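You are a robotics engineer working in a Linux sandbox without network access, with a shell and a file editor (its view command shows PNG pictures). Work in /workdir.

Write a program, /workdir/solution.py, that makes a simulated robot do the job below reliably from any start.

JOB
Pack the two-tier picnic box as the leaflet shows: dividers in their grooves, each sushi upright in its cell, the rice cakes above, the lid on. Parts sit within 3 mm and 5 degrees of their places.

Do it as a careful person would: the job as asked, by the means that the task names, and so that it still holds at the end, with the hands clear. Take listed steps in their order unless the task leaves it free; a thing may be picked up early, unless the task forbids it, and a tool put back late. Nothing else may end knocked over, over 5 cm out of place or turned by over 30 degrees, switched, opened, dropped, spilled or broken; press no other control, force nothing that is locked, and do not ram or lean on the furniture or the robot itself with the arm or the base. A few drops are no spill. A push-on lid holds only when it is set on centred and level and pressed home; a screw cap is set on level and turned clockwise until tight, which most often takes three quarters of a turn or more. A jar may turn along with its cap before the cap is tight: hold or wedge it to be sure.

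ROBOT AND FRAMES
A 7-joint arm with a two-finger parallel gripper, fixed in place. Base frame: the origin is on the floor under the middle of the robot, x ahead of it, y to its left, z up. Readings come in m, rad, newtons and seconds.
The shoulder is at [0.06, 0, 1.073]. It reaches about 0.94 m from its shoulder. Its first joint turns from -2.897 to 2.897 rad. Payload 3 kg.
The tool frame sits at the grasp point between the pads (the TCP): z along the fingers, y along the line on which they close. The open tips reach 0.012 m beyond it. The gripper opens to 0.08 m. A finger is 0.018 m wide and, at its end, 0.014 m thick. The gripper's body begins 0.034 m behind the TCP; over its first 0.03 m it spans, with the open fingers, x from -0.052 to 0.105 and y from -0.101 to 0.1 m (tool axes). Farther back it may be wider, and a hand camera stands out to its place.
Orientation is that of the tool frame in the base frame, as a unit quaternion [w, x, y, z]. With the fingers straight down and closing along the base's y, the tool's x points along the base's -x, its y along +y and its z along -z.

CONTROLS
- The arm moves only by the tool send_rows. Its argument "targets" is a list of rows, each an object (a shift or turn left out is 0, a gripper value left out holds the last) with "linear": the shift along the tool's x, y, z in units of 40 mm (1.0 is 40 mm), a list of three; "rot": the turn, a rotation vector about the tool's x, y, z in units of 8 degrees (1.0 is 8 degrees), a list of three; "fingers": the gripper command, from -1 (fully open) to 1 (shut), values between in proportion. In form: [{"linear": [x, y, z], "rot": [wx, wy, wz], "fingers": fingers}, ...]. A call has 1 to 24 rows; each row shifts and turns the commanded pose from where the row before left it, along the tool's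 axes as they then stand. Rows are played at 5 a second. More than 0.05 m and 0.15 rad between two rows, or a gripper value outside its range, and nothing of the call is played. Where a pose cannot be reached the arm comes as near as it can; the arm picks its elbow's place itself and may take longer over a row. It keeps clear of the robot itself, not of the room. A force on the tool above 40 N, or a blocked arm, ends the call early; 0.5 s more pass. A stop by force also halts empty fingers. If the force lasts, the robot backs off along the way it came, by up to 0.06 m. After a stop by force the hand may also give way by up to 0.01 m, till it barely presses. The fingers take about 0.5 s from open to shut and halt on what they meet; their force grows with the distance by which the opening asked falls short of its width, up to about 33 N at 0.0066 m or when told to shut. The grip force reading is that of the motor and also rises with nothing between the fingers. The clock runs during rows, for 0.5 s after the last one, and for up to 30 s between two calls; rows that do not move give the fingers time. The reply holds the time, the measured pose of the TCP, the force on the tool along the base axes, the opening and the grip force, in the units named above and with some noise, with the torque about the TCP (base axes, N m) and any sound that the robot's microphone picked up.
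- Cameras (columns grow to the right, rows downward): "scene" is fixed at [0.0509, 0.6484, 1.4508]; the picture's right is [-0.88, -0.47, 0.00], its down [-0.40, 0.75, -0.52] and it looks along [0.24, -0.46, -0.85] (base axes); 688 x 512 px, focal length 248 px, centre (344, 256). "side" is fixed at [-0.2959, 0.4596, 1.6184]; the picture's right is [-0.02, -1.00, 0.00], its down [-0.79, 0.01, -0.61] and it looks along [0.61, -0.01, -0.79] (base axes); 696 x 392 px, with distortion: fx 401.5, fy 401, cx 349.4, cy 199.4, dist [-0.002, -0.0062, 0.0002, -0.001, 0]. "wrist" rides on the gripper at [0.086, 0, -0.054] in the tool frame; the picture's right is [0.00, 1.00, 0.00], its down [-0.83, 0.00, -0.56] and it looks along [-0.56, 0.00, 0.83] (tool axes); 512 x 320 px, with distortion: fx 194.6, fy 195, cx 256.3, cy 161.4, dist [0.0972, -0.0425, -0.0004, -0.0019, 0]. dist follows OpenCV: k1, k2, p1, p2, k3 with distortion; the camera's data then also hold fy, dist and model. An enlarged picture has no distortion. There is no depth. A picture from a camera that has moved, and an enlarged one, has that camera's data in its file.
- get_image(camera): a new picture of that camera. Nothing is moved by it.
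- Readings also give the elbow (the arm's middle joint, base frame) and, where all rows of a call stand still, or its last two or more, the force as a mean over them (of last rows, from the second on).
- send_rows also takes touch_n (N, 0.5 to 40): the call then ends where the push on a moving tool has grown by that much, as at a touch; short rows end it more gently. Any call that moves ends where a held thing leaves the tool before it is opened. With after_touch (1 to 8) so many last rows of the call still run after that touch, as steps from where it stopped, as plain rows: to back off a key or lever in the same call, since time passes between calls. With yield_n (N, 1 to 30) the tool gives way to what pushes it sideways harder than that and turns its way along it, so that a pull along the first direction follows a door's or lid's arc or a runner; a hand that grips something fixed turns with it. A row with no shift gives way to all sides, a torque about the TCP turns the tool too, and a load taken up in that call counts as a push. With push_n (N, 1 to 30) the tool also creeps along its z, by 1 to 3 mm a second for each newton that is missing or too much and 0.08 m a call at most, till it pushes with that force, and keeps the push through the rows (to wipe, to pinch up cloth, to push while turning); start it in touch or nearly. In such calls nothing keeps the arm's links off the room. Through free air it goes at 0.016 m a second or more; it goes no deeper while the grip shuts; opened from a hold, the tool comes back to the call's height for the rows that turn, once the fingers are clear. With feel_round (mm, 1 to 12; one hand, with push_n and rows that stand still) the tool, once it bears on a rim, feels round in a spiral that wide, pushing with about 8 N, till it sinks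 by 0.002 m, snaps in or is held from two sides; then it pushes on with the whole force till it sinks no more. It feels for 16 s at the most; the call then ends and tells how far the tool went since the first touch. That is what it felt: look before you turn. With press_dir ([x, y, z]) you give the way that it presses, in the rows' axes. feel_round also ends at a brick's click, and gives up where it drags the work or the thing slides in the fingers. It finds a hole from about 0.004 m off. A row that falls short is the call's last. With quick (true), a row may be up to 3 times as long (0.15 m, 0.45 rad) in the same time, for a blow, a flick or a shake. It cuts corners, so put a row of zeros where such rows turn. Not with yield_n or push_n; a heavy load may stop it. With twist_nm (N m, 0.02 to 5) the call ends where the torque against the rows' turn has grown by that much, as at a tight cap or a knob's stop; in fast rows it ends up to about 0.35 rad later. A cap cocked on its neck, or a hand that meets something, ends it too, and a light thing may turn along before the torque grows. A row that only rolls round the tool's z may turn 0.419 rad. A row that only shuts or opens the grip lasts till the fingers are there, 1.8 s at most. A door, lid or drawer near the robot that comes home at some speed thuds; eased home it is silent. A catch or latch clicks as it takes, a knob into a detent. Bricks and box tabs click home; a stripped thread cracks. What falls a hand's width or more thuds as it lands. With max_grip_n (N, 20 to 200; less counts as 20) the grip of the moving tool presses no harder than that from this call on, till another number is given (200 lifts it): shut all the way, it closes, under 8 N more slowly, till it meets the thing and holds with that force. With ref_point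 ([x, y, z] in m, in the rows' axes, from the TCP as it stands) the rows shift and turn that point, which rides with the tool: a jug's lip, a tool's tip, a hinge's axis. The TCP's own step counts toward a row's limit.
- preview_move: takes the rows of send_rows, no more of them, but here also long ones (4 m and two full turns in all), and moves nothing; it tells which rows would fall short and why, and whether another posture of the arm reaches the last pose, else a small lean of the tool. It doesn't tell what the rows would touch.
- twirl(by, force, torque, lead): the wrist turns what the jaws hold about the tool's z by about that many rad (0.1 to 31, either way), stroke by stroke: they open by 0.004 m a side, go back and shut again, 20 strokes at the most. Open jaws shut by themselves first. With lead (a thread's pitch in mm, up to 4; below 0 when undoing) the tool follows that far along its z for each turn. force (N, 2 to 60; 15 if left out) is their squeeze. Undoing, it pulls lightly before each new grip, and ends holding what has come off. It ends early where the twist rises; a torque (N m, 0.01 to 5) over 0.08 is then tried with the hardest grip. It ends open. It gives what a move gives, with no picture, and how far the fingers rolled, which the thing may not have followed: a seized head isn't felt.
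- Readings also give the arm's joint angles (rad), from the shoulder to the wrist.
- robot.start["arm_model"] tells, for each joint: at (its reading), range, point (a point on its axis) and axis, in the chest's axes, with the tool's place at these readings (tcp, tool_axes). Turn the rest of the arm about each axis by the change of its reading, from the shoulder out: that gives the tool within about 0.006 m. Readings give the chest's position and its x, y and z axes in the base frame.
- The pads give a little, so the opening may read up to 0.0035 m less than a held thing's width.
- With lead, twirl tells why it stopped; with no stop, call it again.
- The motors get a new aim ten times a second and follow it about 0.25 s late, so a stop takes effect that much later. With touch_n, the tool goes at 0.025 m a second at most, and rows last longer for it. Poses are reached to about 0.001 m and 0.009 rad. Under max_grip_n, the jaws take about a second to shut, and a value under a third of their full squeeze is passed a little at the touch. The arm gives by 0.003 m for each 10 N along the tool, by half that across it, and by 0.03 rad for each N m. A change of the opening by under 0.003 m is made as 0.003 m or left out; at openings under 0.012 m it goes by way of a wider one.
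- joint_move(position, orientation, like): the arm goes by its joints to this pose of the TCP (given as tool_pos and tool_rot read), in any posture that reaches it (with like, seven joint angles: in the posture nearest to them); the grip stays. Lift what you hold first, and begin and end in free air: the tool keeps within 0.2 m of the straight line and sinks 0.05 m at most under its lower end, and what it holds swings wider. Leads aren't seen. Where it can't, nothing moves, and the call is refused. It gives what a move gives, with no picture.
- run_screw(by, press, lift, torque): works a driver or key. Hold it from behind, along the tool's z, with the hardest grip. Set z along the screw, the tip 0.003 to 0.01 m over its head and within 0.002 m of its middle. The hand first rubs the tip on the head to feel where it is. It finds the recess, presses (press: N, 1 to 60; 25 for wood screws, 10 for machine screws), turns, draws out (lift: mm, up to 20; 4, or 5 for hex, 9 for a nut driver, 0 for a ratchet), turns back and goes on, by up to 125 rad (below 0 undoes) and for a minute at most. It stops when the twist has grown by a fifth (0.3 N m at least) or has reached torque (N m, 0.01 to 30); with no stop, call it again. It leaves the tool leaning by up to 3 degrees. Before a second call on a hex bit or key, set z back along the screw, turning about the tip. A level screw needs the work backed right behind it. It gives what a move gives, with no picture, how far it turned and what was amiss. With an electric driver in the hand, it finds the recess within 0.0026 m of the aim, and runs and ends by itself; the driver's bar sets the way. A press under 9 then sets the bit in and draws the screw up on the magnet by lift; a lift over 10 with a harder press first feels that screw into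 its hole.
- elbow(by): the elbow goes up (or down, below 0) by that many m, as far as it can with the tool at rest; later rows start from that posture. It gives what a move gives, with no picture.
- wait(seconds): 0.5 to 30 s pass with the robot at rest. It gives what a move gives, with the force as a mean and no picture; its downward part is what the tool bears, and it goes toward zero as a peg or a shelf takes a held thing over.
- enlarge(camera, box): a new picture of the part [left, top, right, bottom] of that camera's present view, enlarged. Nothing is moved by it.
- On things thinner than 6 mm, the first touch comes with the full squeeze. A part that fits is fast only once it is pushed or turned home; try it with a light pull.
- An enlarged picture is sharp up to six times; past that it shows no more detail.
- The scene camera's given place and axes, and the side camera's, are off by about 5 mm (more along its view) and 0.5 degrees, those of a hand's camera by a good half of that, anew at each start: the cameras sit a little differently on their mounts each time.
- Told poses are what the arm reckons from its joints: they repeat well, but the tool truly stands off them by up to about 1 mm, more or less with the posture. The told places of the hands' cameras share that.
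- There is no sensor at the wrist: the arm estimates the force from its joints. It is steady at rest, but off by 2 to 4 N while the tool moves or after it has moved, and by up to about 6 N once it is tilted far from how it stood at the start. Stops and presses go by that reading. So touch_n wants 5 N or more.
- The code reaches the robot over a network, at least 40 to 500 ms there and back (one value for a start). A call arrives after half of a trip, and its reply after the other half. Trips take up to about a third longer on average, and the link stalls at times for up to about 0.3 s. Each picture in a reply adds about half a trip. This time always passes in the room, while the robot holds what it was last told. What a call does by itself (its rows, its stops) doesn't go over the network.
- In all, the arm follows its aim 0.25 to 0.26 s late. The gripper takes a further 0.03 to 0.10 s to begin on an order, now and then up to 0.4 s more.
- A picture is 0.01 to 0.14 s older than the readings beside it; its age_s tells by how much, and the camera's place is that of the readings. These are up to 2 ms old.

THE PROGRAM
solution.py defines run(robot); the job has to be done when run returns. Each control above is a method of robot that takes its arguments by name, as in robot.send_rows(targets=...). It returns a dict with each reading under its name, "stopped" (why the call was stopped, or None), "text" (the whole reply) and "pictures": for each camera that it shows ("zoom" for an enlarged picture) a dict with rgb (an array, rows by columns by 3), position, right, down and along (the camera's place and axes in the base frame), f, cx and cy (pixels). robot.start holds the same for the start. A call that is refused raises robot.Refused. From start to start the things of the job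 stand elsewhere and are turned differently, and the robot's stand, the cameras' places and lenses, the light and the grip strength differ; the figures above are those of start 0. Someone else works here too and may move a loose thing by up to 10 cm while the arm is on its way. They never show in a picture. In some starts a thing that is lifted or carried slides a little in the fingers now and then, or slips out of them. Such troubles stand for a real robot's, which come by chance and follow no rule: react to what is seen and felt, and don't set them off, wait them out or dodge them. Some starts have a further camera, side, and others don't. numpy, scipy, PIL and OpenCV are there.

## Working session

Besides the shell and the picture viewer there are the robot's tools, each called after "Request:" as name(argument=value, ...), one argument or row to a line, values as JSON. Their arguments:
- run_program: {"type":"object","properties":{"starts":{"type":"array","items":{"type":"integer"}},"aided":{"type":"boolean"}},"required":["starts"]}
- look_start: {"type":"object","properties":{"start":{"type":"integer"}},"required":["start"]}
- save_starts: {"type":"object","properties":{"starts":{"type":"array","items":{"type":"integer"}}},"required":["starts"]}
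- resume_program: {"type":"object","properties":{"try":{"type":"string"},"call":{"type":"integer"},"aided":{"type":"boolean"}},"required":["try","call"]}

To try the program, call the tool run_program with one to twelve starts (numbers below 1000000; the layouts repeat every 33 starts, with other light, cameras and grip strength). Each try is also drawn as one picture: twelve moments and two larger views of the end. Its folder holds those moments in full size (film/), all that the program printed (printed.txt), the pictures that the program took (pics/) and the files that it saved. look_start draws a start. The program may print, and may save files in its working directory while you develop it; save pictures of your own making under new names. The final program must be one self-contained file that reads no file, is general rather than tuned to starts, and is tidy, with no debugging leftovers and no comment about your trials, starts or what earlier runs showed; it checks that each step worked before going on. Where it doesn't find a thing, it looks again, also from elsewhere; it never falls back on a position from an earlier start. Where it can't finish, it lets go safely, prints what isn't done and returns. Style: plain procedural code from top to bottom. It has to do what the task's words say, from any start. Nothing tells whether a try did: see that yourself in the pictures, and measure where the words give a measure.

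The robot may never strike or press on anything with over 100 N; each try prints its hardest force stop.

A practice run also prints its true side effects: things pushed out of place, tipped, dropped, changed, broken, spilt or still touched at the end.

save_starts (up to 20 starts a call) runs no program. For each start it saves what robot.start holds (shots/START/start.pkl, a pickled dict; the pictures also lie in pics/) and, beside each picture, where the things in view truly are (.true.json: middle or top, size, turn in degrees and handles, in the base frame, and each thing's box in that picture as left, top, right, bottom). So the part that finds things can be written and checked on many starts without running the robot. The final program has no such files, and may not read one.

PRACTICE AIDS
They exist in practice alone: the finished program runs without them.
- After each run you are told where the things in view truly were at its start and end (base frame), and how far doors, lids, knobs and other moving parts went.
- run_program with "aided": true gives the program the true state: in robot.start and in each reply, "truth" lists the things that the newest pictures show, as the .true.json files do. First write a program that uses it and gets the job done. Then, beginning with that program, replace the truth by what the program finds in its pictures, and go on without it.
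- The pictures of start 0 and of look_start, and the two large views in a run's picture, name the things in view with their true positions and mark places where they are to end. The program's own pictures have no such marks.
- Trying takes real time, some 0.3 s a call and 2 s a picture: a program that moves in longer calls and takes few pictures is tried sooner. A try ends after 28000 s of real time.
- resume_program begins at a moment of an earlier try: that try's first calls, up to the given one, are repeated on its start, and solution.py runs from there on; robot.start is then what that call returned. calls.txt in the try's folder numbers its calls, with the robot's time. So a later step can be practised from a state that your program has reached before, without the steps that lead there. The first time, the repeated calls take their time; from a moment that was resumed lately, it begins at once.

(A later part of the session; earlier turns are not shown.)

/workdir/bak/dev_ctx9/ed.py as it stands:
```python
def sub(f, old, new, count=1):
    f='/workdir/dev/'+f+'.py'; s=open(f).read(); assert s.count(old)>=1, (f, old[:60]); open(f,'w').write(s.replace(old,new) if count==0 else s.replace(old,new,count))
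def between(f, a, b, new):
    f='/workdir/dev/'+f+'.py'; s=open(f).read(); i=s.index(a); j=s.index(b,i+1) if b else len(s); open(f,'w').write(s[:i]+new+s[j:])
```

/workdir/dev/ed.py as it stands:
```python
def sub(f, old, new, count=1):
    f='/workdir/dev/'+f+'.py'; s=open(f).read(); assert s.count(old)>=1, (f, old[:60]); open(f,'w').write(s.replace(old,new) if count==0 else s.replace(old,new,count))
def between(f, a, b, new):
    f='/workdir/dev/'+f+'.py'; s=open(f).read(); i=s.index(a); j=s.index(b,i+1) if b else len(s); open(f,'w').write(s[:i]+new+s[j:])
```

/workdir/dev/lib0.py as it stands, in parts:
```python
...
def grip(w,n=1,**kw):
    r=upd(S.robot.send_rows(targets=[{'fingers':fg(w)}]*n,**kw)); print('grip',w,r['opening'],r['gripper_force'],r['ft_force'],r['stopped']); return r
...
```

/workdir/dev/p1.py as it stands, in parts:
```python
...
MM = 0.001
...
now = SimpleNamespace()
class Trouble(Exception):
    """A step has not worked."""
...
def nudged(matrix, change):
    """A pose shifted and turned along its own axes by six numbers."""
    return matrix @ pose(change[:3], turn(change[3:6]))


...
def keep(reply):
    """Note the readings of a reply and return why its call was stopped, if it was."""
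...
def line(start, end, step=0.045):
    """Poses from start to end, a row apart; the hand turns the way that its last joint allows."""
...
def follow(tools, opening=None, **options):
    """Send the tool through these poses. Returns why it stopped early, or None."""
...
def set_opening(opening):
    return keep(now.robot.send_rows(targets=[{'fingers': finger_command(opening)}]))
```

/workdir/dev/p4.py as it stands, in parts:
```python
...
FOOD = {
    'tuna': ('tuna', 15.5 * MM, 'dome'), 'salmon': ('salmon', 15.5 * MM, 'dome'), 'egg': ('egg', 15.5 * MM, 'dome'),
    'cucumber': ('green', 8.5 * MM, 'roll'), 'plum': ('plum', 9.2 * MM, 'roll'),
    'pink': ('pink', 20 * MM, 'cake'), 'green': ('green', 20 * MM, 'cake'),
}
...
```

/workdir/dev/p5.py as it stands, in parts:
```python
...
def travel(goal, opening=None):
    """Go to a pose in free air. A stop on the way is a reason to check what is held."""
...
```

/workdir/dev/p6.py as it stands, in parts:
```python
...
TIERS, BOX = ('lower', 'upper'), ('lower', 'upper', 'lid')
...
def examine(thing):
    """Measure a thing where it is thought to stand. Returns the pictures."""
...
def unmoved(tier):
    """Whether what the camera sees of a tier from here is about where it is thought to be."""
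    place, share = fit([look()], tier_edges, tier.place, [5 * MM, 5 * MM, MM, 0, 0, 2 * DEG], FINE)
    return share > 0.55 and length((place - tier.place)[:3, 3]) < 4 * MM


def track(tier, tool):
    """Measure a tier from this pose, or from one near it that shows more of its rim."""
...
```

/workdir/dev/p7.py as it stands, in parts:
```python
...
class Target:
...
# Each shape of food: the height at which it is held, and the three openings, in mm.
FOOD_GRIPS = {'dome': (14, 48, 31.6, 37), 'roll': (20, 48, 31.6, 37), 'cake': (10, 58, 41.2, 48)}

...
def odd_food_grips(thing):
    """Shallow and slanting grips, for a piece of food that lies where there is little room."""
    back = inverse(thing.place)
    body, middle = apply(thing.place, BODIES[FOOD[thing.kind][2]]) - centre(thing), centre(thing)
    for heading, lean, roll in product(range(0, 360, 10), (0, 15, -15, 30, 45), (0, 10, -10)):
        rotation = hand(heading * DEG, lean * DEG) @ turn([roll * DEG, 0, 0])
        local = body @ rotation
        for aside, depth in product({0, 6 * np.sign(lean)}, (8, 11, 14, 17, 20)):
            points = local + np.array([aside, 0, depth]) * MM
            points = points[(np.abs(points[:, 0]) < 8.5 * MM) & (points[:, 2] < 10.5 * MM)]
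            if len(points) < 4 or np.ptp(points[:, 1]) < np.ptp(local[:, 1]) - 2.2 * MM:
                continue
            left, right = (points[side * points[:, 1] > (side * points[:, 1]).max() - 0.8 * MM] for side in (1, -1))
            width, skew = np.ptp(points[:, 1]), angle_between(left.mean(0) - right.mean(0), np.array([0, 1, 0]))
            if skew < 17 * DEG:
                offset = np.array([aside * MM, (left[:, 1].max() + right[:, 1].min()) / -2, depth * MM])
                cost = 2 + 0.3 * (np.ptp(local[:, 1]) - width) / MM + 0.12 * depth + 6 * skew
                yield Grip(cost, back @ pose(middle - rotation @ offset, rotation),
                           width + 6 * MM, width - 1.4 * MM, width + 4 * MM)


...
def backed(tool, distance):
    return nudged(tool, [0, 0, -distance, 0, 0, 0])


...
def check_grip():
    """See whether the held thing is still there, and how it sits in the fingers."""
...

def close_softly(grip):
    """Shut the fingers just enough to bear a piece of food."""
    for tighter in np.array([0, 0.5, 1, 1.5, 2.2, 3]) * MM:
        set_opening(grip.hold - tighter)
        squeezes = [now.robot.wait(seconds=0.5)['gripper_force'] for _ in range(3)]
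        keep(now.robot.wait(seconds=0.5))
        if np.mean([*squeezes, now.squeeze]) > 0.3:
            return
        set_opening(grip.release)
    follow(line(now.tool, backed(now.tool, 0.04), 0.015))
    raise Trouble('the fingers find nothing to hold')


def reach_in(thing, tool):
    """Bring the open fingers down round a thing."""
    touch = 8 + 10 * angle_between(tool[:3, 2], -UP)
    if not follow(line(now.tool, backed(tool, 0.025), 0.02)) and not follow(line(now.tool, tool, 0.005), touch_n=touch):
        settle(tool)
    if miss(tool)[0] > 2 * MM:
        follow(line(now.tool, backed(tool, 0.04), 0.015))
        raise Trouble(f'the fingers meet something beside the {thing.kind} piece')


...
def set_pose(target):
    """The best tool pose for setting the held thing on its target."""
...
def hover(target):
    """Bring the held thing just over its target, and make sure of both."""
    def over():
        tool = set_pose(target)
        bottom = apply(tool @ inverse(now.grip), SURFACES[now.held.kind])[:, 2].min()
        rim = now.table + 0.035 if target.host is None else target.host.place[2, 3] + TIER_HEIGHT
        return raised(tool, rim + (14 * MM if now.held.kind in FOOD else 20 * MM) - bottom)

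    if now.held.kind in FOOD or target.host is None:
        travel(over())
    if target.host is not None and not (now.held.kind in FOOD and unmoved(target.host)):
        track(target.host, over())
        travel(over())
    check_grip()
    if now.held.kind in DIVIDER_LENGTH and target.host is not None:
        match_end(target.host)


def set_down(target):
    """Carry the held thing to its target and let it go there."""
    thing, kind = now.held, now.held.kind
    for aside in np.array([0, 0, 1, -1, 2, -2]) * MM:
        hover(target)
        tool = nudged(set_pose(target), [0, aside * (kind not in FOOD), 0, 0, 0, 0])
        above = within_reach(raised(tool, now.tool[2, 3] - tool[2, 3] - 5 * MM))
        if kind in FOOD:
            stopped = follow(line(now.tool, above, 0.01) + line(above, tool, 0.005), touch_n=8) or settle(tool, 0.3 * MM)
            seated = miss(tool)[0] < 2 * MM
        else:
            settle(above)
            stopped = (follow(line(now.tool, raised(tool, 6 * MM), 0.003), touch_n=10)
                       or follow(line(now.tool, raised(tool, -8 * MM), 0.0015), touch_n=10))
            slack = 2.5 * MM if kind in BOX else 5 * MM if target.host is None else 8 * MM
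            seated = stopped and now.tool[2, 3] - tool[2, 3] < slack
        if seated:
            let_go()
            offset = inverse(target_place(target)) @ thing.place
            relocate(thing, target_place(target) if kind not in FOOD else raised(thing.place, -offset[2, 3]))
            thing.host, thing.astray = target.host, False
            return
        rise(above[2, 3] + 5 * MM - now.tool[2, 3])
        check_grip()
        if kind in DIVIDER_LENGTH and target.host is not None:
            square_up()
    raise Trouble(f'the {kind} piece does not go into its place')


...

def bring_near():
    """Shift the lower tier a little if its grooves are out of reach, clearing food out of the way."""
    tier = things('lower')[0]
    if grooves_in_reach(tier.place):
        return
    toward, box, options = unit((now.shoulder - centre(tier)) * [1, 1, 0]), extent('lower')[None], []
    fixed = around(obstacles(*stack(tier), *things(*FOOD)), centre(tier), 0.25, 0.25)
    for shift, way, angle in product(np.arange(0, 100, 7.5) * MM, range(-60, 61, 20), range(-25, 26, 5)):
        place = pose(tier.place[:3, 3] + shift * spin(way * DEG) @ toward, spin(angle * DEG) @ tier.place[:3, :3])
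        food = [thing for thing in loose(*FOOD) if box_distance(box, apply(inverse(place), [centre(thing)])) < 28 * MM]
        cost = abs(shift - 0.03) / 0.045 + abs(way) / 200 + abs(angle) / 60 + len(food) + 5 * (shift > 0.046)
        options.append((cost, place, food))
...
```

```bash
cd /workdir; for s in 66 69 71 73 76 77 78 80 81 83 84 85; do echo "== $s"; grep -n -E "TROUBLE|search ->|drop_held" runs/039_start$s/log.txt | grep -v "advance TROUBLE" | cut -c1-150 | head -14; done
```

```text
== 66
126:[ 333.8 c189 p62]    pick TROUBLE the tuna piece is not where it was
127:[ 333.8 c189 p62]   pack TROUBLE the tuna piece is not where it was
130:[ 336.2 c191 p63]    examine TROUBLE the tuna piece is not where it was
131:[ 336.2 c191 p63]   pack TROUBLE the tuna piece is not where it was
219:[ 606.3 c376 p113]    drop_held cucumber
220:[ 606.3 c376 p113]     drop_held TROUBLE the cucumber piece is not in the fingers
221:[ 606.3 c376 p113]    pick TROUBLE the cucumber piece is not in the fingers
222:[ 606.3 c376 p113]   pack TROUBLE the cucumber piece is not in the fingers
== 69
387:[ 999.8 c722 p204]    search -> True (3.7s)
388:[ 999.8 c722 p204]    examine TROUBLE the lid piece is not where it was
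389:[ 999.8 c722 p204]   pack TROUBLE the lid piece is not where it was
== 71
== 73
156:[ 415.1 c252 p78]    examine TROUBLE the salmon piece is not where it was
157:[ 415.1 c252 p78]   pack TROUBLE the salmon piece is not where it was
== 76
117:[ 342.5 c191 p61]    drop_held tuna
118:[ 342.5 c191 p61]     drop_held TROUBLE the tuna piece is not in the fingers
119:[ 342.5 c191 p61]    pick TROUBLE the tuna piece is not in the fingers
120:[ 342.5 c191 p61]   pack TROUBLE the tuna piece is not in the fingers
== 77
282:[ 750.4 c532 p152]    set_down TROUBLE the upper piece does not go into its place
283:[ 750.4 c532 p152]   pack TROUBLE the upper piece does not go into its place
304:[ 822.4 c585 p164]    set_down TROUBLE the upper piece does not go into its place
305:[ 822.4 c585 p164]   put_away TROUBLE the upper piece does not go into its place
326:[ 892.2 c638 p176]    set_down TROUBLE the upper piece does not go into its place
327:[ 892.2 c638 p176]   put_away TROUBLE the upper piece does not go into its place
348:[ 961.4 c691 p188]    set_down TROUBLE the upper piece does not go into its place
349:[ 961.4 c691 p188]   put_away TROUBLE the upper piece does not go into its place
370:[1029.4 c744 p200]    set_down TROUBLE the upper piece does not go into its place
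371:[1029.4 c744 p200]   put_away TROUBLE the upper piece does not go into its place
392:[1096.5 c796 p212]    set_down TROUBLE the upper piece does not go into its place
393:[1096.5 c796 p212]   put_away TROUBLE the upper piece does not go into its place
414:[1160.0 c844 p224]    set_down TROUBLE the upper piece does not go into its place
415:[1160.0 c844 p224]   put_away TROUBLE the upper piece does not go into its place
== 78
== 80
89:[ 234.9 c120 p44]    pick TROUBLE the short piece is not where it was
90:[ 234.9 c120 p44]   pack TROUBLE the short piece is not where it was
== 81
292:[ 899.4 c550 p158]    pick TROUBLE the upper piece is not where it was
293:[ 899.4 c550 p158]   pack TROUBLE the upper piece is not where it was
297:[ 909.6 c555 p161]    search -> True (1.5s)
298:[ 909.6 c555 p161]    examine TROUBLE the upper piece is not where it was
299:[ 909.6 c555 p161]   pack TROUBLE the upper piece is not where it was
== 83
== 84
1541:[  53.4 c29 p15]   pack TROUBLE the lower tier cannot be brought within reach
3055:[  53.4 c29 p15]   pack TROUBLE the lower tier cannot be brought within reach
4569:[  53.4 c29 p15]   pack TROUBLE the lower tier cannot be brought within reach
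6083:[  53.4 c29 p15]   pack TROUBLE the lower tier cannot be brought within reach
7597:[  53.4 c29 p15]   pack TROUBLE the lower tier cannot be brought within reach
9111:[  53.4 c29 p15]   pack TROUBLE the lower tier cannot be brought within reach
10625:[  53.4 c29 p15]   pack TROUBLE the lower tier cannot be brought within reach
12139:[  53.4 c29 p15]   pack TROUBLE the lower tier cannot be brought within reach
13653:[  53.4 c29 p15]   pack TROUBLE the lower tier cannot be brought within reach
15167:[  53.4 c29 p15]   pack TROUBLE the lower tier cannot be brought within reach
16681:[  53.4 c29 p15]   pack TROUBLE the lower tier cannot be brought within reach
18195:[  53.4 c29 p15]   pack TROUBLE the lower tier cannot be brought within reach
19709:[  53.4 c29 p15]   pack TROUBLE the lower tier cannot be brought within reach
21223:[  53.4 c29 p15]   pack TROUBLE the lower tier cannot be brought within reach
== 85
382:[1274.0 c719 p203]    search -> False (1.3s)
386:[1355.0 c756 p220]    search -> False (1.3s)
388:[1432.0 c791 p237]    search -> False (1.3s)
389:[1500.0 c822 p252]    set_down TROUBLE the upper tier is not where it was
390:[1500.0 c822 p252]   pack TROUBLE the upper tier is not where it was
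428:[1609.1 c878 p274]    search -> False (1.2s)
434:[1692.2 c917 p291]    search -> False (1.2s)
436:[1769.7 c952 p308]    search -> False (1.2s)
437:[1837.7 c983 p323]    set_down TROUBLE the upper tier is not where it was
438:[1837.7 c983 p323]   pack TROUBLE the upper tier is not where it was
476:[1947.7 c1039 p345]    search -> False (1.3s)
480:[2028.5 c1076 p362]    search -> False (1.3s)
484:[2109.2 c1113 p379]    search -> False (1.3s)
487:[2135.2 c1123 p383]     drop_held lid
```

```bash
cd /workdir; for s in 66 69 71 73 76 78 80 81 83; do echo "== $s"; awk '/pack ====.*lid/{f=1} f' runs/039_start$s/log.txt | grep -E "refit|check_grip|let_go|inspect ->|STOP|drag" | cut -c1-190 | head -9; done
```

```text
== 66
[1154.0 c722 p207]    fit check_grip lid share 0.82 d[ 3.  -0.5 -0.2] r[ 0.1  0.1 -0.3] ERR[ 0.8  0.6 -1.3] tilt0 dyaw-0.3
[1160.0 c724 p208]    fit refit upper share 1.00 d[-1.3  1.4  0. ] r[0. 0. 0.] ERR[ 1.7  1.4 -0.5] tilt0 dyaw-0.0
[1162.8 c726 p209]    fit check_grip lid share 0.82 d[-1.1 -0.   0. ] r[ 0.1 -0.1  0.2] ERR[ 1.8 -0.  -1.5] tilt0 dyaw-0.0
[1171.0 c731 p209]    STOP send_rows 12 {'touch_n': 10} stopped in row 11: the force on the tool changed by as much as was asked; the commanded pose now lies on the r F [ 0.7  0.2 -0.2]
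[1171.0 c731 p209]    let_go lid rel upper [ 0.2  0.  46.8] y179.9 t0.1 F[ 0.7  0.2 -0.2] open 13.9 sq 38.9
[1184.0 c738 p211]   inspect -> [ 2.1  0.4 -1. ] y0.1 t0.6 share 0.88 (0.2s)
== 69
[1025.7 c737 p208]    fit check_grip lid share 0.81 d[2.3 0.2 0.6] r[-0.6  0.1 -0. ] ERR[-1.7 -1.   0.4] tilt0 dyaw0.4
[1031.2 c739 p209]    fit refit upper share 1.00 d[ 2.5 -3.1  0. ] r[-0. -0. -0.] ERR[ 4.  -1.5 -0.4] tilt0 dyaw0.4
[1033.8 c741 p210]    fit check_grip lid share 0.75 d[-0.1 -0.  -0. ] r[ 0.  0. -0.] ERR[-0.5  0.9  0.2] tilt0 dyaw0.1
[1039.5 c745 p210]    STOP send_rows 12 {'touch_n': 10} stopped in row 9: the force on the tool changed by as much as was asked; the commanded pose now lies on the ro F [ 0.9 -0.3 -0.8]
[1040.8 c747 p211]    fit check_grip lid share 0.75 d[-0.1 -0.   0. ] r[-0.1  0.  -0. ] ERR[-0.6  1.  -0.2] tilt0 dyaw-0.5
[1043.7 c749 p212]    fit refit upper share 1.00 d[-0.1  0.5 -0. ] r[-0. -0.  0.] ERR[ 3.7 -1.1 -0.4] tilt0 dyaw0.4
[1046.2 c751 p213]    fit check_grip lid share 0.71 d[ 0. -0.  0.] r[ 0. -0. -0.] ERR[0.3 0.8 0.1] tilt1 dyaw-0.5
[1052.9 c756 p213]    STOP send_rows 12 {'touch_n': 10} stopped in row 9: the force on the tool changed by as much as was asked; the commanded pose now lies on the ro F [ 0.5  1.  -2.7]
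[1054.2 c758 p214]    fit check_grip lid share 0.73 d[ 0. -0. -0.] r[ 0.   0.1 -0. ] ERR[-0.2  0.3 -0.5] tilt0 dyaw0.3
== 71
[1005.8 c670 p194]    fit check_grip lid share 0.79 d[-1.5 -0.5  1.8] r[ 1.1  1.3 -1.7] ERR[ 0.3 -0.6  2.6] tilt0 dyaw-1.3
[1011.9 c672 p195]    fit refit upper share 1.00 d[ 0.1  0.6 -0. ] r[ 0.  -0.  -0.1] ERR[ 0.1 -0.6  0.5] tilt0 dyaw-0.2
[1014.6 c674 p196]    fit check_grip lid share 0.78 d[ 2.2 -0.2 -1.5] r[-1.1 -1.4  1.6] ERR[0.2 0.6 0.2] tilt2 dyaw0.3
[1022.3 c679 p196]    STOP send_rows 12 {'touch_n': 10} stopped in row 11: the force on the tool changed by as much as was asked; the commanded pose now lies on the r F [ 0.3 -0.9 -0.6]
[1022.3 c679 p196]    let_go lid rel upper [ 0.1 -1.1 46.9] y179.8 t0.2 F[ 0.3 -0.9 -0.6] open 13.9 sq 29.4
[1034.4 c686 p198]   inspect -> [ 0.8 -1.  -0.3] y-0.3 t0.4 share 0.77 (0.2s)
== 73
[1087.7 c706 p200]    fit check_grip lid share 0.84 d[ 1.   0.1 -0. ] r[-0.4  0.2 -0.2] ERR[-1.7 -1.  -0. ] tilt0 dyaw-0.4
[1093.1 c708 p201]    fit refit upper share 1.00 d[-0.9  1.7  0. ] r[0.  0.  0.2] ERR[ 0.2  0.9 -0.1] tilt0 dyaw0.0
[1095.8 c710 p202]    fit check_grip lid share 0.82 d[-0.2  0.2 -0. ] r[-0.1  0.  -0. ] ERR[-1.5 -1.7 -0.4] tilt0 dyaw-0.8
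[1103.6 c715 p202]    STOP send_rows 12 {'touch_n': 10} stopped in row 11: the force on the tool changed by as much as was asked; the commanded pose now lies on the r F [-0.1  0.7 -1.7]
[1103.6 c715 p202]    let_go lid rel upper [ 0.4  0.5 46.9] y-179.9 t0.0 F[-0.1  0.7 -1.7] open 13.8 sq 32.6
[1117.1 c723 p204]   inspect -> [ 1.5  0.2 -0.7] y0.2 t0.3 share 0.79 (0.2s)
== 76
[1173.2 c728 p207]    fit check_grip lid share 0.83 d[ 1.8  0.1 -0.6] r[ 0.2  0.1 -0.1] ERR[ 0.9 -0.6 -0.4] tilt0 dyaw-0.3
[1179.1 c730 p208]    fit refit upper share 1.00 d[-0.4  0.2  0. ] r[ 0.   0.  -0.1] ERR[ 0.8 -0.8  0.1] tilt0 dyaw-0.5
[1181.9 c732 p209]    fit check_grip lid share 0.74 d[ 0.2  0.1 -0.1] r[-0. -0. -0.] ERR[-0.2 -0.9 -0. ] tilt0 dyaw-0.1
[1189.9 c737 p209]    STOP send_rows 11 {'touch_n': 10} stopped in row 10: the force on the tool changed by as much as was asked; the commanded pose now lies on the r F [ 1.4  3.2 -1.4]
[1189.9 c737 p209]    let_go lid rel upper [-0.4  0.5 46.4] y179.9 t0.2 F[ 1.4  3.2 -1.4] open 13.9 sq 27.1
[1202.9 c744 p211]   inspect -> [ 1.2  0.6 -0.7] y0.1 t0.4 share 0.79 (0.2s)
== 78
[1048.5 c682 p194]    fit check_grip lid share 0.90 d[ 0.8 -0.2 -0.1] r[ 0.3  0.2 -0.3] ERR[0.9 1.6 0.2] tilt0 dyaw-0.1
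[1056.7 c685 p195]    fit refit upper share 1.00 d[-1.2 -1.3  0. ] r[-0.   0.   0.1] ERR[1.  1.5 0.6] tilt0 dyaw0.4
[1059.8 c687 p196]    fit check_grip lid share 0.75 d[ 0.5 -0.1 -0.1] r[ 0. -0.  0.] ERR[ 1.9 -0.3  1. ] tilt0 dyaw0.2
[1068.1 c692 p196]    STOP send_rows 12 {'touch_n': 10} stopped in row 12: the force on the tool changed by as much as was asked; the commanded pose now lies on the r F [ 0.3  0.9 -3.3]
[1068.1 c692 p196]    let_go lid rel upper [-0.   0.1 46.8] y-179.9 t0.1 F[ 0.3  0.9 -3.3] open 13.9 sq 36.3
[1079.8 c699 p198]   inspect -> [-0.1 -0.   0.1] y0.1 t0.3 share 0.79 (0.2s)
== 80
[1264.6 c740 p211]    fit check_grip lid share 0.74 d[ 0.8  3.2 -0. ] r[1.9 0.2 1. ] ERR[ 2.1  0.7 -1.7] tilt0 dyaw1.2
[1272.3 c743 p212]    fit refit upper share 0.97 d[-0. -0.  0.] r[-0.  -0.   0.2] ERR[-1.2 -0.5 -0.6] tilt0 dyaw-0.2
[1275.6 c745 p213]    fit check_grip lid share 0.71 d[-0.2  0.   0.1] r[-0.1  0.1  0.3] ERR[ 2.8  1.  -0.8] tilt2 dyaw1.0
[1284.1 c750 p213]    STOP send_rows 12 {'touch_n': 10} stopped in row 11: the force on the tool changed by as much as was asked; the commanded pose now lies on the r F [-1.6 -2.7  0.9]
[1284.1 c750 p213]    let_go lid rel upper [-0.4  0.4 48. ] y0.1 t0.3 F[-1.6 -2.7  0.9] open 59.8 sq 24.7
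[1298.5 c757 p215]   inspect -> [-1.1 -3.2  1.6] y-1.4 t1.2 share 0.74 (0.2s)
[1298.5 c757 p215]   drag [ 3.4  0.5 -0. ] 3.0
[1321.6 c769 p217]   inspect -> [ 0.1  0.9 -0.3] y-0.4 t0.2 share 0.71 (0.2s)
== 81
[1246.7 c761 p219]    fit check_grip lid share 0.76 d[ 0.9 -0.4  1. ] r[ 0.2  0.4 -0.3] ERR[-0.9 -0.2 -0.8] tilt0 dyaw-0.4
[1252.3 c763 p220]    fit refit upper share 1.00 d[-0.1  0.  -0. ] r[-0.   0.  -0.5] ERR[-1.4 -0.4 -0.6] tilt0 dyaw-0.2
[1255.2 c765 p221]    fit check_grip lid share 0.72 d[-0.1  0.4  0. ] r[-0.4  0.1  0.2] ERR[ 0.6 -0.2 -1. ] tilt0 dyaw0.1
[1263.7 c770 p221]    STOP send_rows 12 {'touch_n': 10} stopped in row 11: the force on the tool changed by as much as was asked; the commanded pose now lies on the r F [-1.6  2.2 -2.6]
[1263.7 c770 p221]    let_go lid rel upper [-0.5  0.7 46.9] y0.6 t0.2 F[-1.6  2.2 -2.6] open 14.0 sq 29.9
[1277.0 c777 p223]   inspect -> [-0.3 -0.3 -1. ] y0.5 t0.2 share 0.69 (0.2s)
== 83
[ 961.6 c665 p192]    fit check_grip lid share 0.81 d[ 0.9  0.3 -0.4] r[-0.3  0.1 -0. ] ERR[0.4 0.  0.2] tilt0 dyaw-0.0
[ 967.0 c667 p193]    fit refit upper share 1.00 d[-0.3 -0.3 -0. ] r[ 0.   0.  -0.1] ERR[ 0.5 -0.3  0.5] tilt0 dyaw0.0
[ 969.5 c669 p194]    fit check_grip lid share 0.73 d[-0.   0.  -2.7] r[ 0.1 -0.   0. ] ERR[-0.1  0.2  0.2] tilt0 dyaw-0.1
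[ 976.4 c674 p194]    STOP send_rows 12 {'touch_n': 10} stopped in row 11: the force on the tool changed by as much as was asked; the commanded pose now lies on the r F [-2.2 -1.4  0. ]
[ 976.4 c674 p194]    let_go lid rel upper [ 0.1  0.2 46.9] y180.0 t0.3 F[-2.2 -1.4  0. ] open 13.9 sq 30.6
[ 988.4 c681 p196]   inspect -> [ 1.   1.4 -0.6] y0.0 t0.3 share 0.87 (0.2s)
```

```bash
cd /workdir; for s in 66 69 71 73 76 78 80 81 83 85; do echo "== $s"; awk '/pack ====.*\(.upper/{f=1} /pack ====.*plain/{f=0} f' runs/039_start$s/log.txt | grep -E "plan|refit|check_grip|let_go|inspect ->|STOP|drag" | sed 's/stopped in row/row/; s/the force on the tool changed by as much as was asked; the commanded pose now lies on the r//' | cut -c1-170 | head -9; done; echo; sed -n 255,290p runs/039_start77/log.txt | sed 's/the force on the tool changed by as much as was asked; the commanded pose now lies on the r//' | cut -c1-170
```

```text
== 66
[ 812.4 c512 p151]   plan -> 0.5 lean 0 at [-92.5   0.   46. ] worldlean 0 (0.0s)
[ 825.2 c522 p153]    fit check_grip upper share 1.00 d[0.  2.  0.5] r[-0.6 -0.1  0.2] ERR[ 1.9 -0.4  0.5] tilt0 dyaw0.1
[ 830.9 c524 p154]    fit refit lower share 1.00 d[-0.1  0.4  0. ] r[0.  0.  0.1] ERR[ 1.2 -0.6 -0.6] tilt0 dyaw0.1
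[ 834.2 c526 p155]    fit check_grip upper share 1.00 d[ 0.7 -0.3 -0. ] r[ 0.1 -0.1 -0.3] ERR[ 1.  -1.7  0.6] tilt1 dyaw-0.5
[ 840.3 c529 p155]    STOP send_rows 12 {'touch_n': 10} row 10:  F [1.2 1.4 1.7]
[ 840.3 c529 p155]    let_go upper rel lower [-0.3 -0.6 47.9] y-0.0 t0.6 F[1.2 1.4 1.7] open 4.7 sq 38.4
[ 854.1 c536 p157]   inspect -> [-0.4 -0.1 -0.3] y0.1 t0.1 share 1.00 (0.2s)
== 69
[ 721.1 c515 p149]   plan -> 0.2 lean 0 at [  0.  -80.5  46. ] worldlean 0 (0.0s)
[ 732.2 c525 p151]    fit check_grip upper share 0.96 d[0.  0.5 0.1] r[-0.1  0.1 -0.1] ERR[ 0.2 -1.6  0. ] tilt1 dyaw0.2
[ 736.5 c527 p152]    fit refit lower share 0.99 d[-1.1  0.3 -0. ] r[-0.  0. -0.] ERR[ 0.3 -0.8 -0.4] tilt0 dyaw0.4
[ 738.7 c529 p153]    fit check_grip upper share 1.00 d[ 0.   0.1 -0.4] r[-0.2 -0.1 -0. ] ERR[-0.4 -1.4  0.3] tilt1 dyaw-0.4
[ 745.7 c534 p153]    STOP send_rows 12 {'touch_n': 10} row 10:  F [ 0.6  0.7 -2.2]
[ 745.7 c534 p153]    let_go upper rel lower [ 0.1  0.5 47.2] y-179.9 t0.1 F[ 0.6  0.7 -2.2] open 4.8 sq 21.2
[ 757.9 c541 p155]   inspect -> [ 1.7 -0.5 -0.8] y0.2 t0.1 share 1.00 (0.2s)
== 71
[ 689.8 c458 p138]   plan -> 0.2 lean 0 at [  0.  -80.5  46. ] worldlean 0 (0.0s)
[ 702.3 c468 p140]    fit check_grip upper share 1.00 d[ 0.  -0.  -0.4] r[-0.2 -0.2 -0.4] ERR[-0.7  0.7  1. ] tilt0 dyaw-0.5
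[ 707.1 c470 p141]    fit refit lower share 1.00 d[-0.5 -0.4  0. ] r[-0.  0. -0.] ERR[-0.1  0.8  0.4] tilt0 dyaw0.5
[ 710.2 c472 p142]    fit check_grip upper share 1.00 d[ 0.1  0.1 -0.3] r[-0.2  0.  -0.1] ERR[-0.2  1.2  0.4] tilt0 dyaw0.1
[ 716.1 c475 p142]    STOP send_rows 12 {'touch_n': 10} row 11:  F [ 0.  -0.6 -1.2]
[ 716.1 c475 p142]    let_go upper rel lower [-0.   0.1 46.9] y0.1 t0.1 F[ 0.  -0.6 -1.2] open 4.9 sq 29.4
[ 729.1 c482 p144]   inspect -> [ 0.1 -0.1 -0. ] y0.3 t0.3 share 1.00 (0.2s)
== 73
[ 759.7 c489 p142]   plan -> 0.5 lean 0 at [-92.5   0.   46. ] worldlean 0 (0.0s)
[ 771.6 c499 p144]    fit check_grip upper share 0.95 d[-0.2  0.1 -0.4] r[-0.1  0.1 -0.1] ERR[-1.2 -1.3 -0.3] tilt1 dyaw-0.7
[ 777.1 c501 p145]    fit refit lower share 1.00 d[-0.2 -0.2 -0. ] r[-0.  -0.  -0.1] ERR[-0.5 -0.8 -0.2] tilt0 dyaw-0.1
[ 780.3 c503 p146]    fit check_grip upper share 1.00 d[ 0.2 -0.2 -0.2] r[-0.   0.3 -0.1] ERR[-1.   0.1  0.6] tilt1 dyaw-0.1
[ 788.3 c508 p146]    STOP send_rows 12 {'touch_n': 10} row 11:  F [-0.9 -0.4 -1.2]
[ 788.3 c508 p146]    let_go upper rel lower [-0.3 -0.3 47.3] y-0.3 t0.0 F[-0.9 -0.4 -1.2] open 5.0 sq 32.6
[ 802.0 c515 p148]   inspect -> [-0.2 -0.7 -0.6] y0.0 t0.0 share 0.89 (0.2s)
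== 76
[ 833.4 c519 p151]   plan -> 0.0 lean 0 at [  0.  -80.5  46. ] worldlean 0 (0.0s)
[ 846.4 c529 p153]    fit check_grip upper share 1.00 d[-0.  -0.3 -0.6] r[-0.2  0.2 -0.1] ERR[ 1.3 -0.7  0.2] tilt0 dyaw-0.1
[ 852.7 c531 p154]    fit refit lower share 0.85 d[-0.8 -0.5  0. ] r[-0. -0.  0.] ERR[-0.1 -1.   0.1] tilt0 dyaw0.2
[ 856.7 c533 p155]    fit check_grip upper share 0.91 d[-0.1 -0.5 -0.1] r[ 0.   0.1 -0.5] ERR[ 1.2 -0.4 -0.3] tilt0 dyaw-0.1
[ 864.1 c537 p155]    STOP send_rows 12 {'touch_n': 10} row 11:  F [-0.5  1.1  2.5]
[ 864.1 c537 p155]    let_go upper rel lower [-0.7  0.2 46.7] y0.2 t0.2 F[-0.5  1.1  2.5] open 4.9 sq 26.6
[ 877.9 c544 p157]   inspect -> [-0.5  0.3 -0.8] y0.5 t0.4 share 1.00 (0.2s)
== 78
[ 750.4 c488 p140]   plan -> 0.3 lean 0 at [  0.  -80.5  46. ] worldlean 0 (0.0s)
[ 763.3 c498 p142]    fit check_grip upper share 0.95 d[-0.  -0.4 -0.1] r[0. 0. 0.] ERR[ 0.1 -0.1  0.9] tilt1 dyaw-0.2
[ 768.7 c500 p143]    fit refit lower share 1.00 d[ 0.4 -0.4  0. ] r[0.  0.  0.1] ERR[ 1.  -0.3  0.5] tilt0 dyaw0.4
[ 771.3 c502 p144]    fit check_grip upper share 0.82 d[-0.  -0.  -0.2] r[-0.1  0.1 -0.1] ERR[ 1.2 -0.4  0.5] tilt1 dyaw0.2
[ 779.2 c507 p144]    STOP send_rows 12 {'touch_n': 10} row 10:  F [-0.9  0.4 -2.7]
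[ 779.2 c507 p144]    let_go upper rel lower [ 0.5 -0.4 47.2] y-179.7 t0.2 F[-0.9  0.4 -2.7] open 4.8 sq 37.2
[ 791.6 c514 p146]   inspect -> [-0.2  0.8 -0.5] y0.1 t0.4 share 1.00 (0.2s)
== 80
[ 896.9 c520 p153]   plan -> 1.4 lean 6 at [ -0.2 -80.5  46. ] worldlean 6 (0.0s)
[ 915.8 c531 p155]    fit check_grip upper share 1.00 d[0.  0.5 0.1] r[-0.1  0.  -0.2] ERR[-0.3 -1.9 -0.1] tilt1 dyaw-0.6
[ 921.3 c533 p156]    fit refit lower share 1.00 d[-0.3  0.4 -0. ] r[ 0.  -0.  -0.2] ERR[-0.2 -1.6 -0.5] tilt0 dyaw-0.5
[ 924.9 c535 p157]    fit check_grip upper share 1.00 d[0. 0. 0.] r[-0.  0. -0.] ERR[ 0.1 -1.7  0.4] tilt1 dyaw-0.5
[ 933.7 c540 p157]    STOP send_rows 12 {'touch_n': 10} row 11:  F [-1.9 -2.4 -1.1]
[ 933.7 c540 p157]    let_go upper rel lower [ 0.2 -0.  46.7] y0.1 t0.1 F[-1.9 -2.4 -1.1] open 4.8 sq 25.0
[ 947.8 c547 p159]   inspect -> [-0.9 -0.9  0.1] y0.1 t0.3 share 0.69 (0.2s)
== 81
[ 895.5 c548 p157]   plan -> 1.1 lean 12 at [ -0.4 -80.5  46. ] worldlean 12 (0.0s)
[ 919.7 c559 p163]   plan -> 1.1 lean 12 at [ -0.4 -80.5  46. ] worldlean 12 (0.0s)
[ 933.7 c569 p165]    fit check_grip upper share 1.00 d[-0.3  0.6 -0. ] r[-0.1 -0.   0.1] ERR[-0.2 -1.   0.2] tilt1 dyaw0.1
[ 939.6 c571 p166]    fit refit lower share 1.00 d[ 0.5 -0.7 -0. ] r[ 0.  -0.   0.1] ERR[-0.8 -1.2 -0.7] tilt0 dyaw-0.8
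[ 942.2 c573 p167]    fit check_grip upper share 1.00 d[ 0.  -0.1  0. ] r[-0.1  0.  -0. ] ERR[-1.2 -0.8  0.5] tilt1 dyaw0.0
[ 950.4 c578 p167]    STOP send_rows 12 {'touch_n': 10} row 10:  F [-1.8  0.7 -2. ]
[ 950.4 c578 p167]    let_go upper rel lower [-0.3  1.2 47.8] y0.1 t0.4 F[-1.8  0.7 -2. ] open 5.0 sq 30.5
[ 964.4 c585 p169]   inspect -> [-0.5 -0.3  0.1] y-0.1 t0.5 share 0.90 (0.2s)
== 83
[ 679.3 c469 p138]   plan -> 0.4 lean 6 at [ -0.2 -80.5  46. ] worldlean 6 (0.0s)
[ 690.6 c479 p140]    fit check_grip upper share 0.97 d[ 0.9 -0.2 -0. ] r[-0.1  0.4 -0.2] ERR[ 0.  -0.1  0.7] tilt0 dyaw0.0
[ 696.2 c481 p141]    fit refit lower share 0.84 d[-0.5 -0.4  0. ] r[-0. -0. -0.] ERR[-0.3  0.   0.4] tilt0 dyaw0.2
[ 701.8 c483 p142]    fit check_grip upper share 0.89 d[-0.4  0.4 -0.3] r[-0.1  0.1  0.3] ERR[ 0.9 -0.3  0.8] tilt0 dyaw0.0
[ 708.9 c488 p142]    STOP send_rows 12 {'touch_n': 10} row 10:  F [-1.4  0.1  1.7]
[ 708.9 c488 p142]    let_go upper rel lower [ 0.   0.3 47.3] y0.0 t0.2 F[-1.4  0.1  1.7] open 4.9 sq 30.8
[ 721.2 c495 p144]   inspect -> [-0.2  0.  -0.6] y-0.3 t0.4 share 1.00 (0.2s)
== 85
[ 889.8 c501 p143]   plan -> 0.4 lean 6 at [  0.2 -80.5  46. ] worldlean 6 (0.0s)
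[ 906.1 c511 p145]    fit check_grip upper share 1.00 d[ 0.1  0.5 -0.6] r[-0.4 -0.4  0.1] ERR[ 1.9  0.1 -0.5] tilt0 dyaw0.5
[ 915.4 c514 p146]    fit refit lower share 0.97 d[0.1 0.9 0. ] r[-0.   0.   0.1] ERR[ 0.9  1.5 -0.4] tilt0 dyaw0.3
[ 919.2 c516 p147]    fit check_grip upper share 0.93 d[ 0.1 -0.2 -0.3] r[-0.1 -0.  -0.1] ERR[ 1.   2.4 -0.5] tilt1 dyaw-0.1
[ 928.1 c521 p147]    STOP send_rows 11 {'touch_n': 10} row 9: o F [-0.7  0.8  0.3]
[ 928.1 c521 p147]    let_go upper rel lower [ 0.2 -0.2 47.4] y-0.1 t0.2 F[-0.7  0.8  0.3] open 4.8 sq 39.5
[ 942.7 c528 p149]   inspect -> [ 0.9  0.5 -0.7] y0.2 t0.1 share 1.00 (0.2s)

[ 655.7 c460 p133]    fit pick upper share 0.97 d[-0.   0.1  0. ] r[-0.  0.  0.] ERR[-0.4 -0.3  0.7] tilt0 dyaw0.3
[ 663.9 c468 p134]    fit check_grip upper share 1.00 d[ 0.  -0.4  0. ] r[ 0.1 -0.   0.4] ERR[-1.4  1.4  2.7] tilt1 dyaw-0.2
[ 663.9 c468 p134]   pick -> opening 5.0 squeeze 24.1 (0.1s)
[ 668.5 c470 p135]    fit refit lower share 1.00 d[ 0.3 -0.3 -0. ] r[ 0.  -0.  -0.2] ERR[-0.8  0.1  0.6] tilt0 dyaw-0.1
[ 671.5 c472 p136]    fit check_grip upper share 0.82 d[ 0.  -0.1  0. ] r[ 0.  -0.   0.1] ERR[-1.1  1.7  6.3] tilt1 dyaw0.8
[ 678.3 c477 p136]    STOP send_rows 12 {'touch_n': 10} stopped in row 8: o F [-1.8 -1.8  0.7]
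[ 679.7 c479 p137]    fit check_grip upper share 1.00 d[ 0.  -0.1  0. ] r[0.  0.  0.1] ERR[-1.1  1.5  6.3] tilt1 dyaw-0.0
[ 683.1 c481 p138]    fit refit lower share 1.00 d[ 0.1 -0.1  0. ] r[ 0.  -0.  -0.1] ERR[-0.8 -0.   0.6] tilt0 dyaw-0.2
[ 686.1 c483 p139]    fit check_grip upper share 0.82 d[0.  0.1 0. ] r[-0.  -0.  -0.1] ERR[-1.4  1.4  6.5] tilt1 dyaw-0.1
[ 692.9 c488 p139]    STOP send_rows 12 {'touch_n': 10} stopped in row 8: o F [-1.5  0.5 -0.9]
[ 694.3 c490 p140]    fit check_grip upper share 0.82 d[ 0. -0.  0.] r[ 0. -0. -0.] ERR[-1.2  1.4  6.6] tilt1 dyaw0.7
[ 697.7 c492 p141]    fit refit lower share 1.00 d[ 0.  -0.1 -0. ] r[ 0. -0. -0.] ERR[-0.9 -0.1  0.6] tilt0 dyaw-0.3
[ 700.7 c494 p142]    fit check_grip upper share 0.82 d[0. 0. 0.] r[-0. -0. -0.] ERR[-0.9  1.4  7.2] tilt2 dyaw0.7
[ 707.7 c499 p142]    STOP send_rows 12 {'touch_n': 10} stopped in row 8: o F [-0.7  0.4  0.3]
[ 709.1 c501 p143]    fit check_grip upper share 0.94 d[ 0.  -0.1  0. ] r[ 0.  -0.   0.1] ERR[-1.2  1.6  6.7] tilt1 dyaw0.5
[ 712.5 c503 p144]    fit refit lower share 1.00 d[ 0.1 -0.7  0. ] r[ 0.  -0.  -0.3] ERR[-0.3  0.3  0.6] tilt0 dyaw-0.6
[ 715.5 c505 p145]    fit check_grip upper share 0.88 d[ 0. -0.  0.] r[-0. -0.  0.] ERR[-1.2  0.9  7.3] tilt2 dyaw0.5
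[ 721.5 c509 p145]    STOP send_rows 12 {'touch_n': 10} stopped in row 7: o F [-1.7 -0.8 -0.8]
[ 722.9 c511 p146]    fit check_grip upper share 0.88 d[0. 0. 0.] r[-0. -0. -0.] ERR[-1.6  0.8  6.8] tilt1 dyaw0.5
[ 726.3 c513 p147]    fit refit lower share 1.00 d[0.2 0.1 0. ] r[-0.   0.  -0.1] ERR[-0.1 -0.8  0.6] tilt0 dyaw-0.7
[ 729.3 c515 p148]    fit check_grip upper share 0.88 d[0. 0. 0.] r[-0. -0.  0.] ERR[-1.4  1.5  7. ] tilt1 dyaw0.3
[ 735.4 c520 p148]    STOP send_rows 12 {'touch_n': 10} stopped in row 5: o F [-1.5 -0.5 -0.8]
[ 736.8 c522 p149]    fit check_grip upper share 0.94 d[0. 0. 0.] r[-0.  -0.  -0.1] ERR[-1.4  1.1  6.9] tilt1 dyaw0.3
[ 740.4 c524 p150]    fit refit lower share 1.00 d[-0.  0. -0.] r[ 0. -0.  0.] ERR[-0.1 -0.7  0.6] tilt0 dyaw-0.7
[ 743.4 c526 p151]    fit check_grip upper share 0.88 d[ 0.  -0.1  0. ] r[ 0.  -0.   0.1] ERR[-1.1  1.1  7.2] tilt2 dyaw0.4
[ 749.0 c530 p151]    STOP send_rows 12 {'touch_n': 10} stopped in row 7: o F [-2.6 -2.   0.4]
[ 750.4 c532 p152]    fit check_grip upper share 1.00 d[ 0. -0.  0.] r[0. 0. 0.] ERR[-1.8  1.5  6.9] tilt1 dyaw0.4
[ 750.4 c532 p152]    set_down TROUBLE the upper piece does not go into its place
[ 750.4 c532 p152]   pack TROUBLE the upper piece does not go into its place
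[ 750.4 c532 p152]  advance TROUBLE the upper piece does not go into its place
[ 750.4 c532 p152]  put_away 
[ 753.8 c534 p153]    fit check_grip upper share 0.94 d[0. 0. 0.] r[-0.  -0.  -0.1] ERR[-1.8  1.3  6.9] tilt1 dyaw0.1
[ 762.4 c539 p153]    STOP send_rows 11 {'touch_n': 10} stopped in row 7: o F [-1.3 -1.2  0.2]
[ 764.2 c541 p154]    fit check_grip upper share 1.00 d[0. 0. 0.] r[-0. -0. -0.] ERR[-0.5  1.6  6.9] tilt1 dyaw0.3
[ 765.4 c543 p155]    fit check_grip upper share 1.00 d[ 0.  -0.1  0. ] r[ 0.  -0.   0.1] ERR[-1.6  1.7  6.7] tilt1 dyaw0.4
[ 774.4 c548 p155]    STOP send_rows 12 {'touch_n': 10} stopped in row 9: o F [-0.8 -0.5  0.2]
```

```bash
cd /workdir; python3 - <<'E'
import sys; sys.path.insert(0,'dev')
from ed import *
sub('p7',"""FOOD_GRIPS = {'dome': (14, 48, 31.6, 37), 'roll': (20, 48, 31.6, 37), 'cake': (10, 58, 41.2, 48)}""",
"""FOOD_GRIPS = {'dome': (14, 48, 33.6, 37), 'roll': (20, 48, 33.6, 37), 'cake': (10, 58, 43.3, 48)}""")
sub('p7',"width + 6 * MM, width - 1.4 * MM, width + 4 * MM)","width + 6 * MM, width, width + 4 * MM)")
between('p7','def close_softly','def reach_in','''def squeezing():
    """Whether the grip force shows something between the fingers; it is read till its noise has evened out."""
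    total = 0.0
    for _ in range(12):
        keep(now.robot.wait(seconds=0.5))
        total += now.squeeze - 0.22
        if abs(total) > 0.9:
            break
    return total > 0


def close_softly(grip):
    """Shut the fingers just enough to bear a piece of food: close to it first, then by their smallest step."""
    for tighter in np.array([0, 1, 2, 3.5]) * MM:
        set_opening(grip.hold + 0.9 * MM - tighter)
        set_opening(now.opening - 1.75 * MM)
        if squeezing():
            return
        set_opening(grip.release + 3 * MM)
    follow(line(now.tool, backed(now.tool, 0.04), 0.015))
    raise Trouble('the fingers find nothing to hold')


''')
sub('p7',"""    if now.held.kind in FOOD or target.host is None:
        travel(over())
    if target.host is not None and not (now.held.kind in FOOD and unmoved(target.host)):
        track(target.host, over())
        travel(over())
    check_grip()
""","""    # The lid hides what is beneath it, so its tier has been measured beforehand.
    blind = target.host is None or now.held.kind == 'lid'
    if blind or now.held.kind in FOOD:
        travel(over())
    if not blind and not (now.held.kind in FOOD and unmoved(target.host)):
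        track(target.host, over())
        travel(over())
    check_grip()
""")
sub('p7',"""    for aside in np.array([0, 0, 1, -1, 2, -2]) * MM:
        hover(target)
        tool = nudged(set_pose(target), [0, aside * (kind not in FOOD), 0, 0, 0, 0])""",
"""    for attempt, aside in enumerate(np.array([0, 0] if kind in BOX else [0, 0, 1, -1, 2, -2]) * MM):
        hover(target)
        tool = nudged(set_pose(target), [0, aside * (kind not in FOOD), 0, 0, 0, 0])""")
sub('p7',"""            slack = 2.5 * MM if kind in BOX else 5 * MM if target.host is None else 8 * MM
            seated""","""            slack = 2.5 * MM if kind in BOX else 5 * MM if target.host is None else 8 * MM
            if kind in TIERS and (attempt or target.host is None):
                slack = 13 * MM  # the camera cannot tell how far a tier has slid down in the fingers
            seated""")
sub('p7',"""            bring_near()
        thing = choose""","""            bring_near()
        if step[0] == 'lid':
            examine(target.host)
        thing = choose""")
E
sed -n 1,32p runs/039_start84/log.txt | cut -c1-200; cat tmp/t20.py; ls runs/039_start84 runs/039_start84/pics | head -30
```

```text
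[  41.1 c22 p11]   fit calibrate upper share 0.99 d[-1.6 -0.3 -2.9] r[-0.  -0.   0.2] 
[  48.6 c26 p13]   fit survey upper share 1.00 d[-0.1 -1.  -3.8] r[ 0.  -0.   0.1] ERR[0.3 0.6 0.3] tilt0 dyaw0.3
[  53.4 c29 p15]    notches -> 0.96 (0.0s)
[  53.4 c29 p15]    notches -> 1.03 (0.0s)
[  53.4 c29 p15]    notches -> 0.03 (0.0s)
[  53.4 c29 p15]   find_dividers -> ['long', 'long', 'short', 'short', 'plain'] (0.2s)
[  53.4 c29 p15]  survey -> table 740.3 leaflet 3705 corr [-4.1  0.6 -0.5] [ 0.3  0.2 -0.2]
      lower [692.2 409.  742.1] y-53.5 t0.0 d0.753
      upper [853.3 219.6 740.3] y124.3 t0.0 d0.823
      pink [665.5 140.1 740.3] y0.0 t0.0 d0.622
      pink [724.4  85.6 740.3] y0.0 t0.0 d0.670
      green [680.9 -12.6 740.3] y0.0 t0.0 d0.621
      green [806.8  -1.  740.3] y0.0 t0.0 d0.747
      lid [516.3 570.  740.3] y60.1 t0.0 d0.730
      cucumber [445.6 377.7 740.3] y0.0 t0.0 d0.540
      egg [594.  312.3 740.3] y0.0 t0.0 d0.619
      tuna [411.2 320.2 740.3] y0.0 t0.0 d0.475
      cucumber [329.6 691.8 740.3] y0.0 t0.0 d0.742
      plum [281.4 549.2 740.3] y0.0 t0.0 d0.592
      salmon [195.8 490.5 740.3] y0.0 t0.0 d0.509
      salmon [330.5 344.7 740.3] y0.0 t0.0 d0.438
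      tuna [327.9 466.  740.3] y0.0 t0.0 d0.537
      egg [224.7 423.6 740.3] y0.0 t0.0 d0.454
      long [568.2 286.6 744.3] y135.0 t0.0 d0.583
      long [548.4 266.8 744.3] y135.0 t0.0 d0.557
      short [528.7 247.  744.3] y135.0 t0.0 d0.530
      short [508.9 227.1 744.3] y135.0 t0.0 d0.503
      plain [489.  207.2 744.3] y135.0 t0.0 d0.476 (2.4s)
[  53.4 c29 p15]  pack ==================== ('long', 'lower', 0, 26, 8, 0)
[  53.4 c29 p15]   plan -> inf  (0.0s)
[  53.4 c29 p15]   plan -> inf  (0.0s)
[  53.4 c29 p15]   plan -> inf  (0.0s)
import sys; sys.path.insert(0,'dev')
t0=__import__('time').time()
from off import *
print('load',time.time()-t0,{k:len(v) for k,v in GRIPS.items()})
def world(s):
    st,th=load_start(s); keep(st); now.shoulder=np.array(st['chest position'])+st['arm_model']['point'][0]; now.table=.74; now.held=None; now.things=[]
    for t in th:
        k=[k for k in SURFACES if k in t['name']]
        if not k or any(length(centre(o)-t['centre'])<.01 for o in now.things): continue
        k=k[0]; now.things.append(Thing(k,pose(np.array(t['centre'])-extent(k).mean(0),spin(t['yaw']*DEG))))
    pl=things('plain')[0]; lg=things('long')[0]; P=facing(pl.place,centre(lg)-centre(pl)); O=P@pose([0,.233,-.004],np.eye(3))
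    u,v=np.meshgrid(np.arange(-.23,.23,.008),np.arange(0,.31,.008)); u=u.ravel(); v=v.ravel()
    now.leaflet=apply(O,np.c_[u,.14+v*.5,v*.866]); rail=sheet_points([9*MM,72*MM],16*MM,4*MM)
    now.rails=apply(O,np.vstack([rail+[sd*.056,-.177,0] for sd in(1,-1)]))
    lo=things('lower')[0]; lo.place=facing(lo.place,centre(lo)-now.shoulder)
if __name__=='__main__':
  for s in map(int,sys.argv[1:]):
    world(s); o=[]; t0=time.time(); d=length((centre(things('lower')[0])-now.shoulder)[:2])
    for st in STEPS:
        tg=step_target(st); k=st[0]
        if not loose(k): now.things.append(Thing(k,pose(now.shoulder*[1,1,0]+[.45,-.3,.74],np.eye(3))))
        th=min(loose(k),key=lambda t:length(centre(t)-now.shoulder)); c,p,g=plan(th,tg)
        o.append(f"{k[:2]}{c:.1f}"+(f"/{np.degrees(angle_between(g.tool[:3,2],-UP)):.0f}" if g else ''))
        th.place=target_place(tg); th.host=tg.host
    print(s,f'd{d:.3f}',*o,f'{time.time()-t0:.0f}s',flush=True)
runs/039_start84:
calls.txt
film
film.png
log.txt
pics
printed.txt
recs.pkl
solution.py

runs/039_start84/pics:
000_scene.json
000_scene.png
000_side.json
000_side.png
000_wrist.json
000_wrist.png
002_wrist.json
002_wrist.png
005_wrist.json
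005_wrist.png
007_wrist.json
007_wrist.png
010_wrist.json
010_wrist.png
012_wrist.json
012_wrist.png
015_wrist.json
015_wrist.png
016_zoom.json
```

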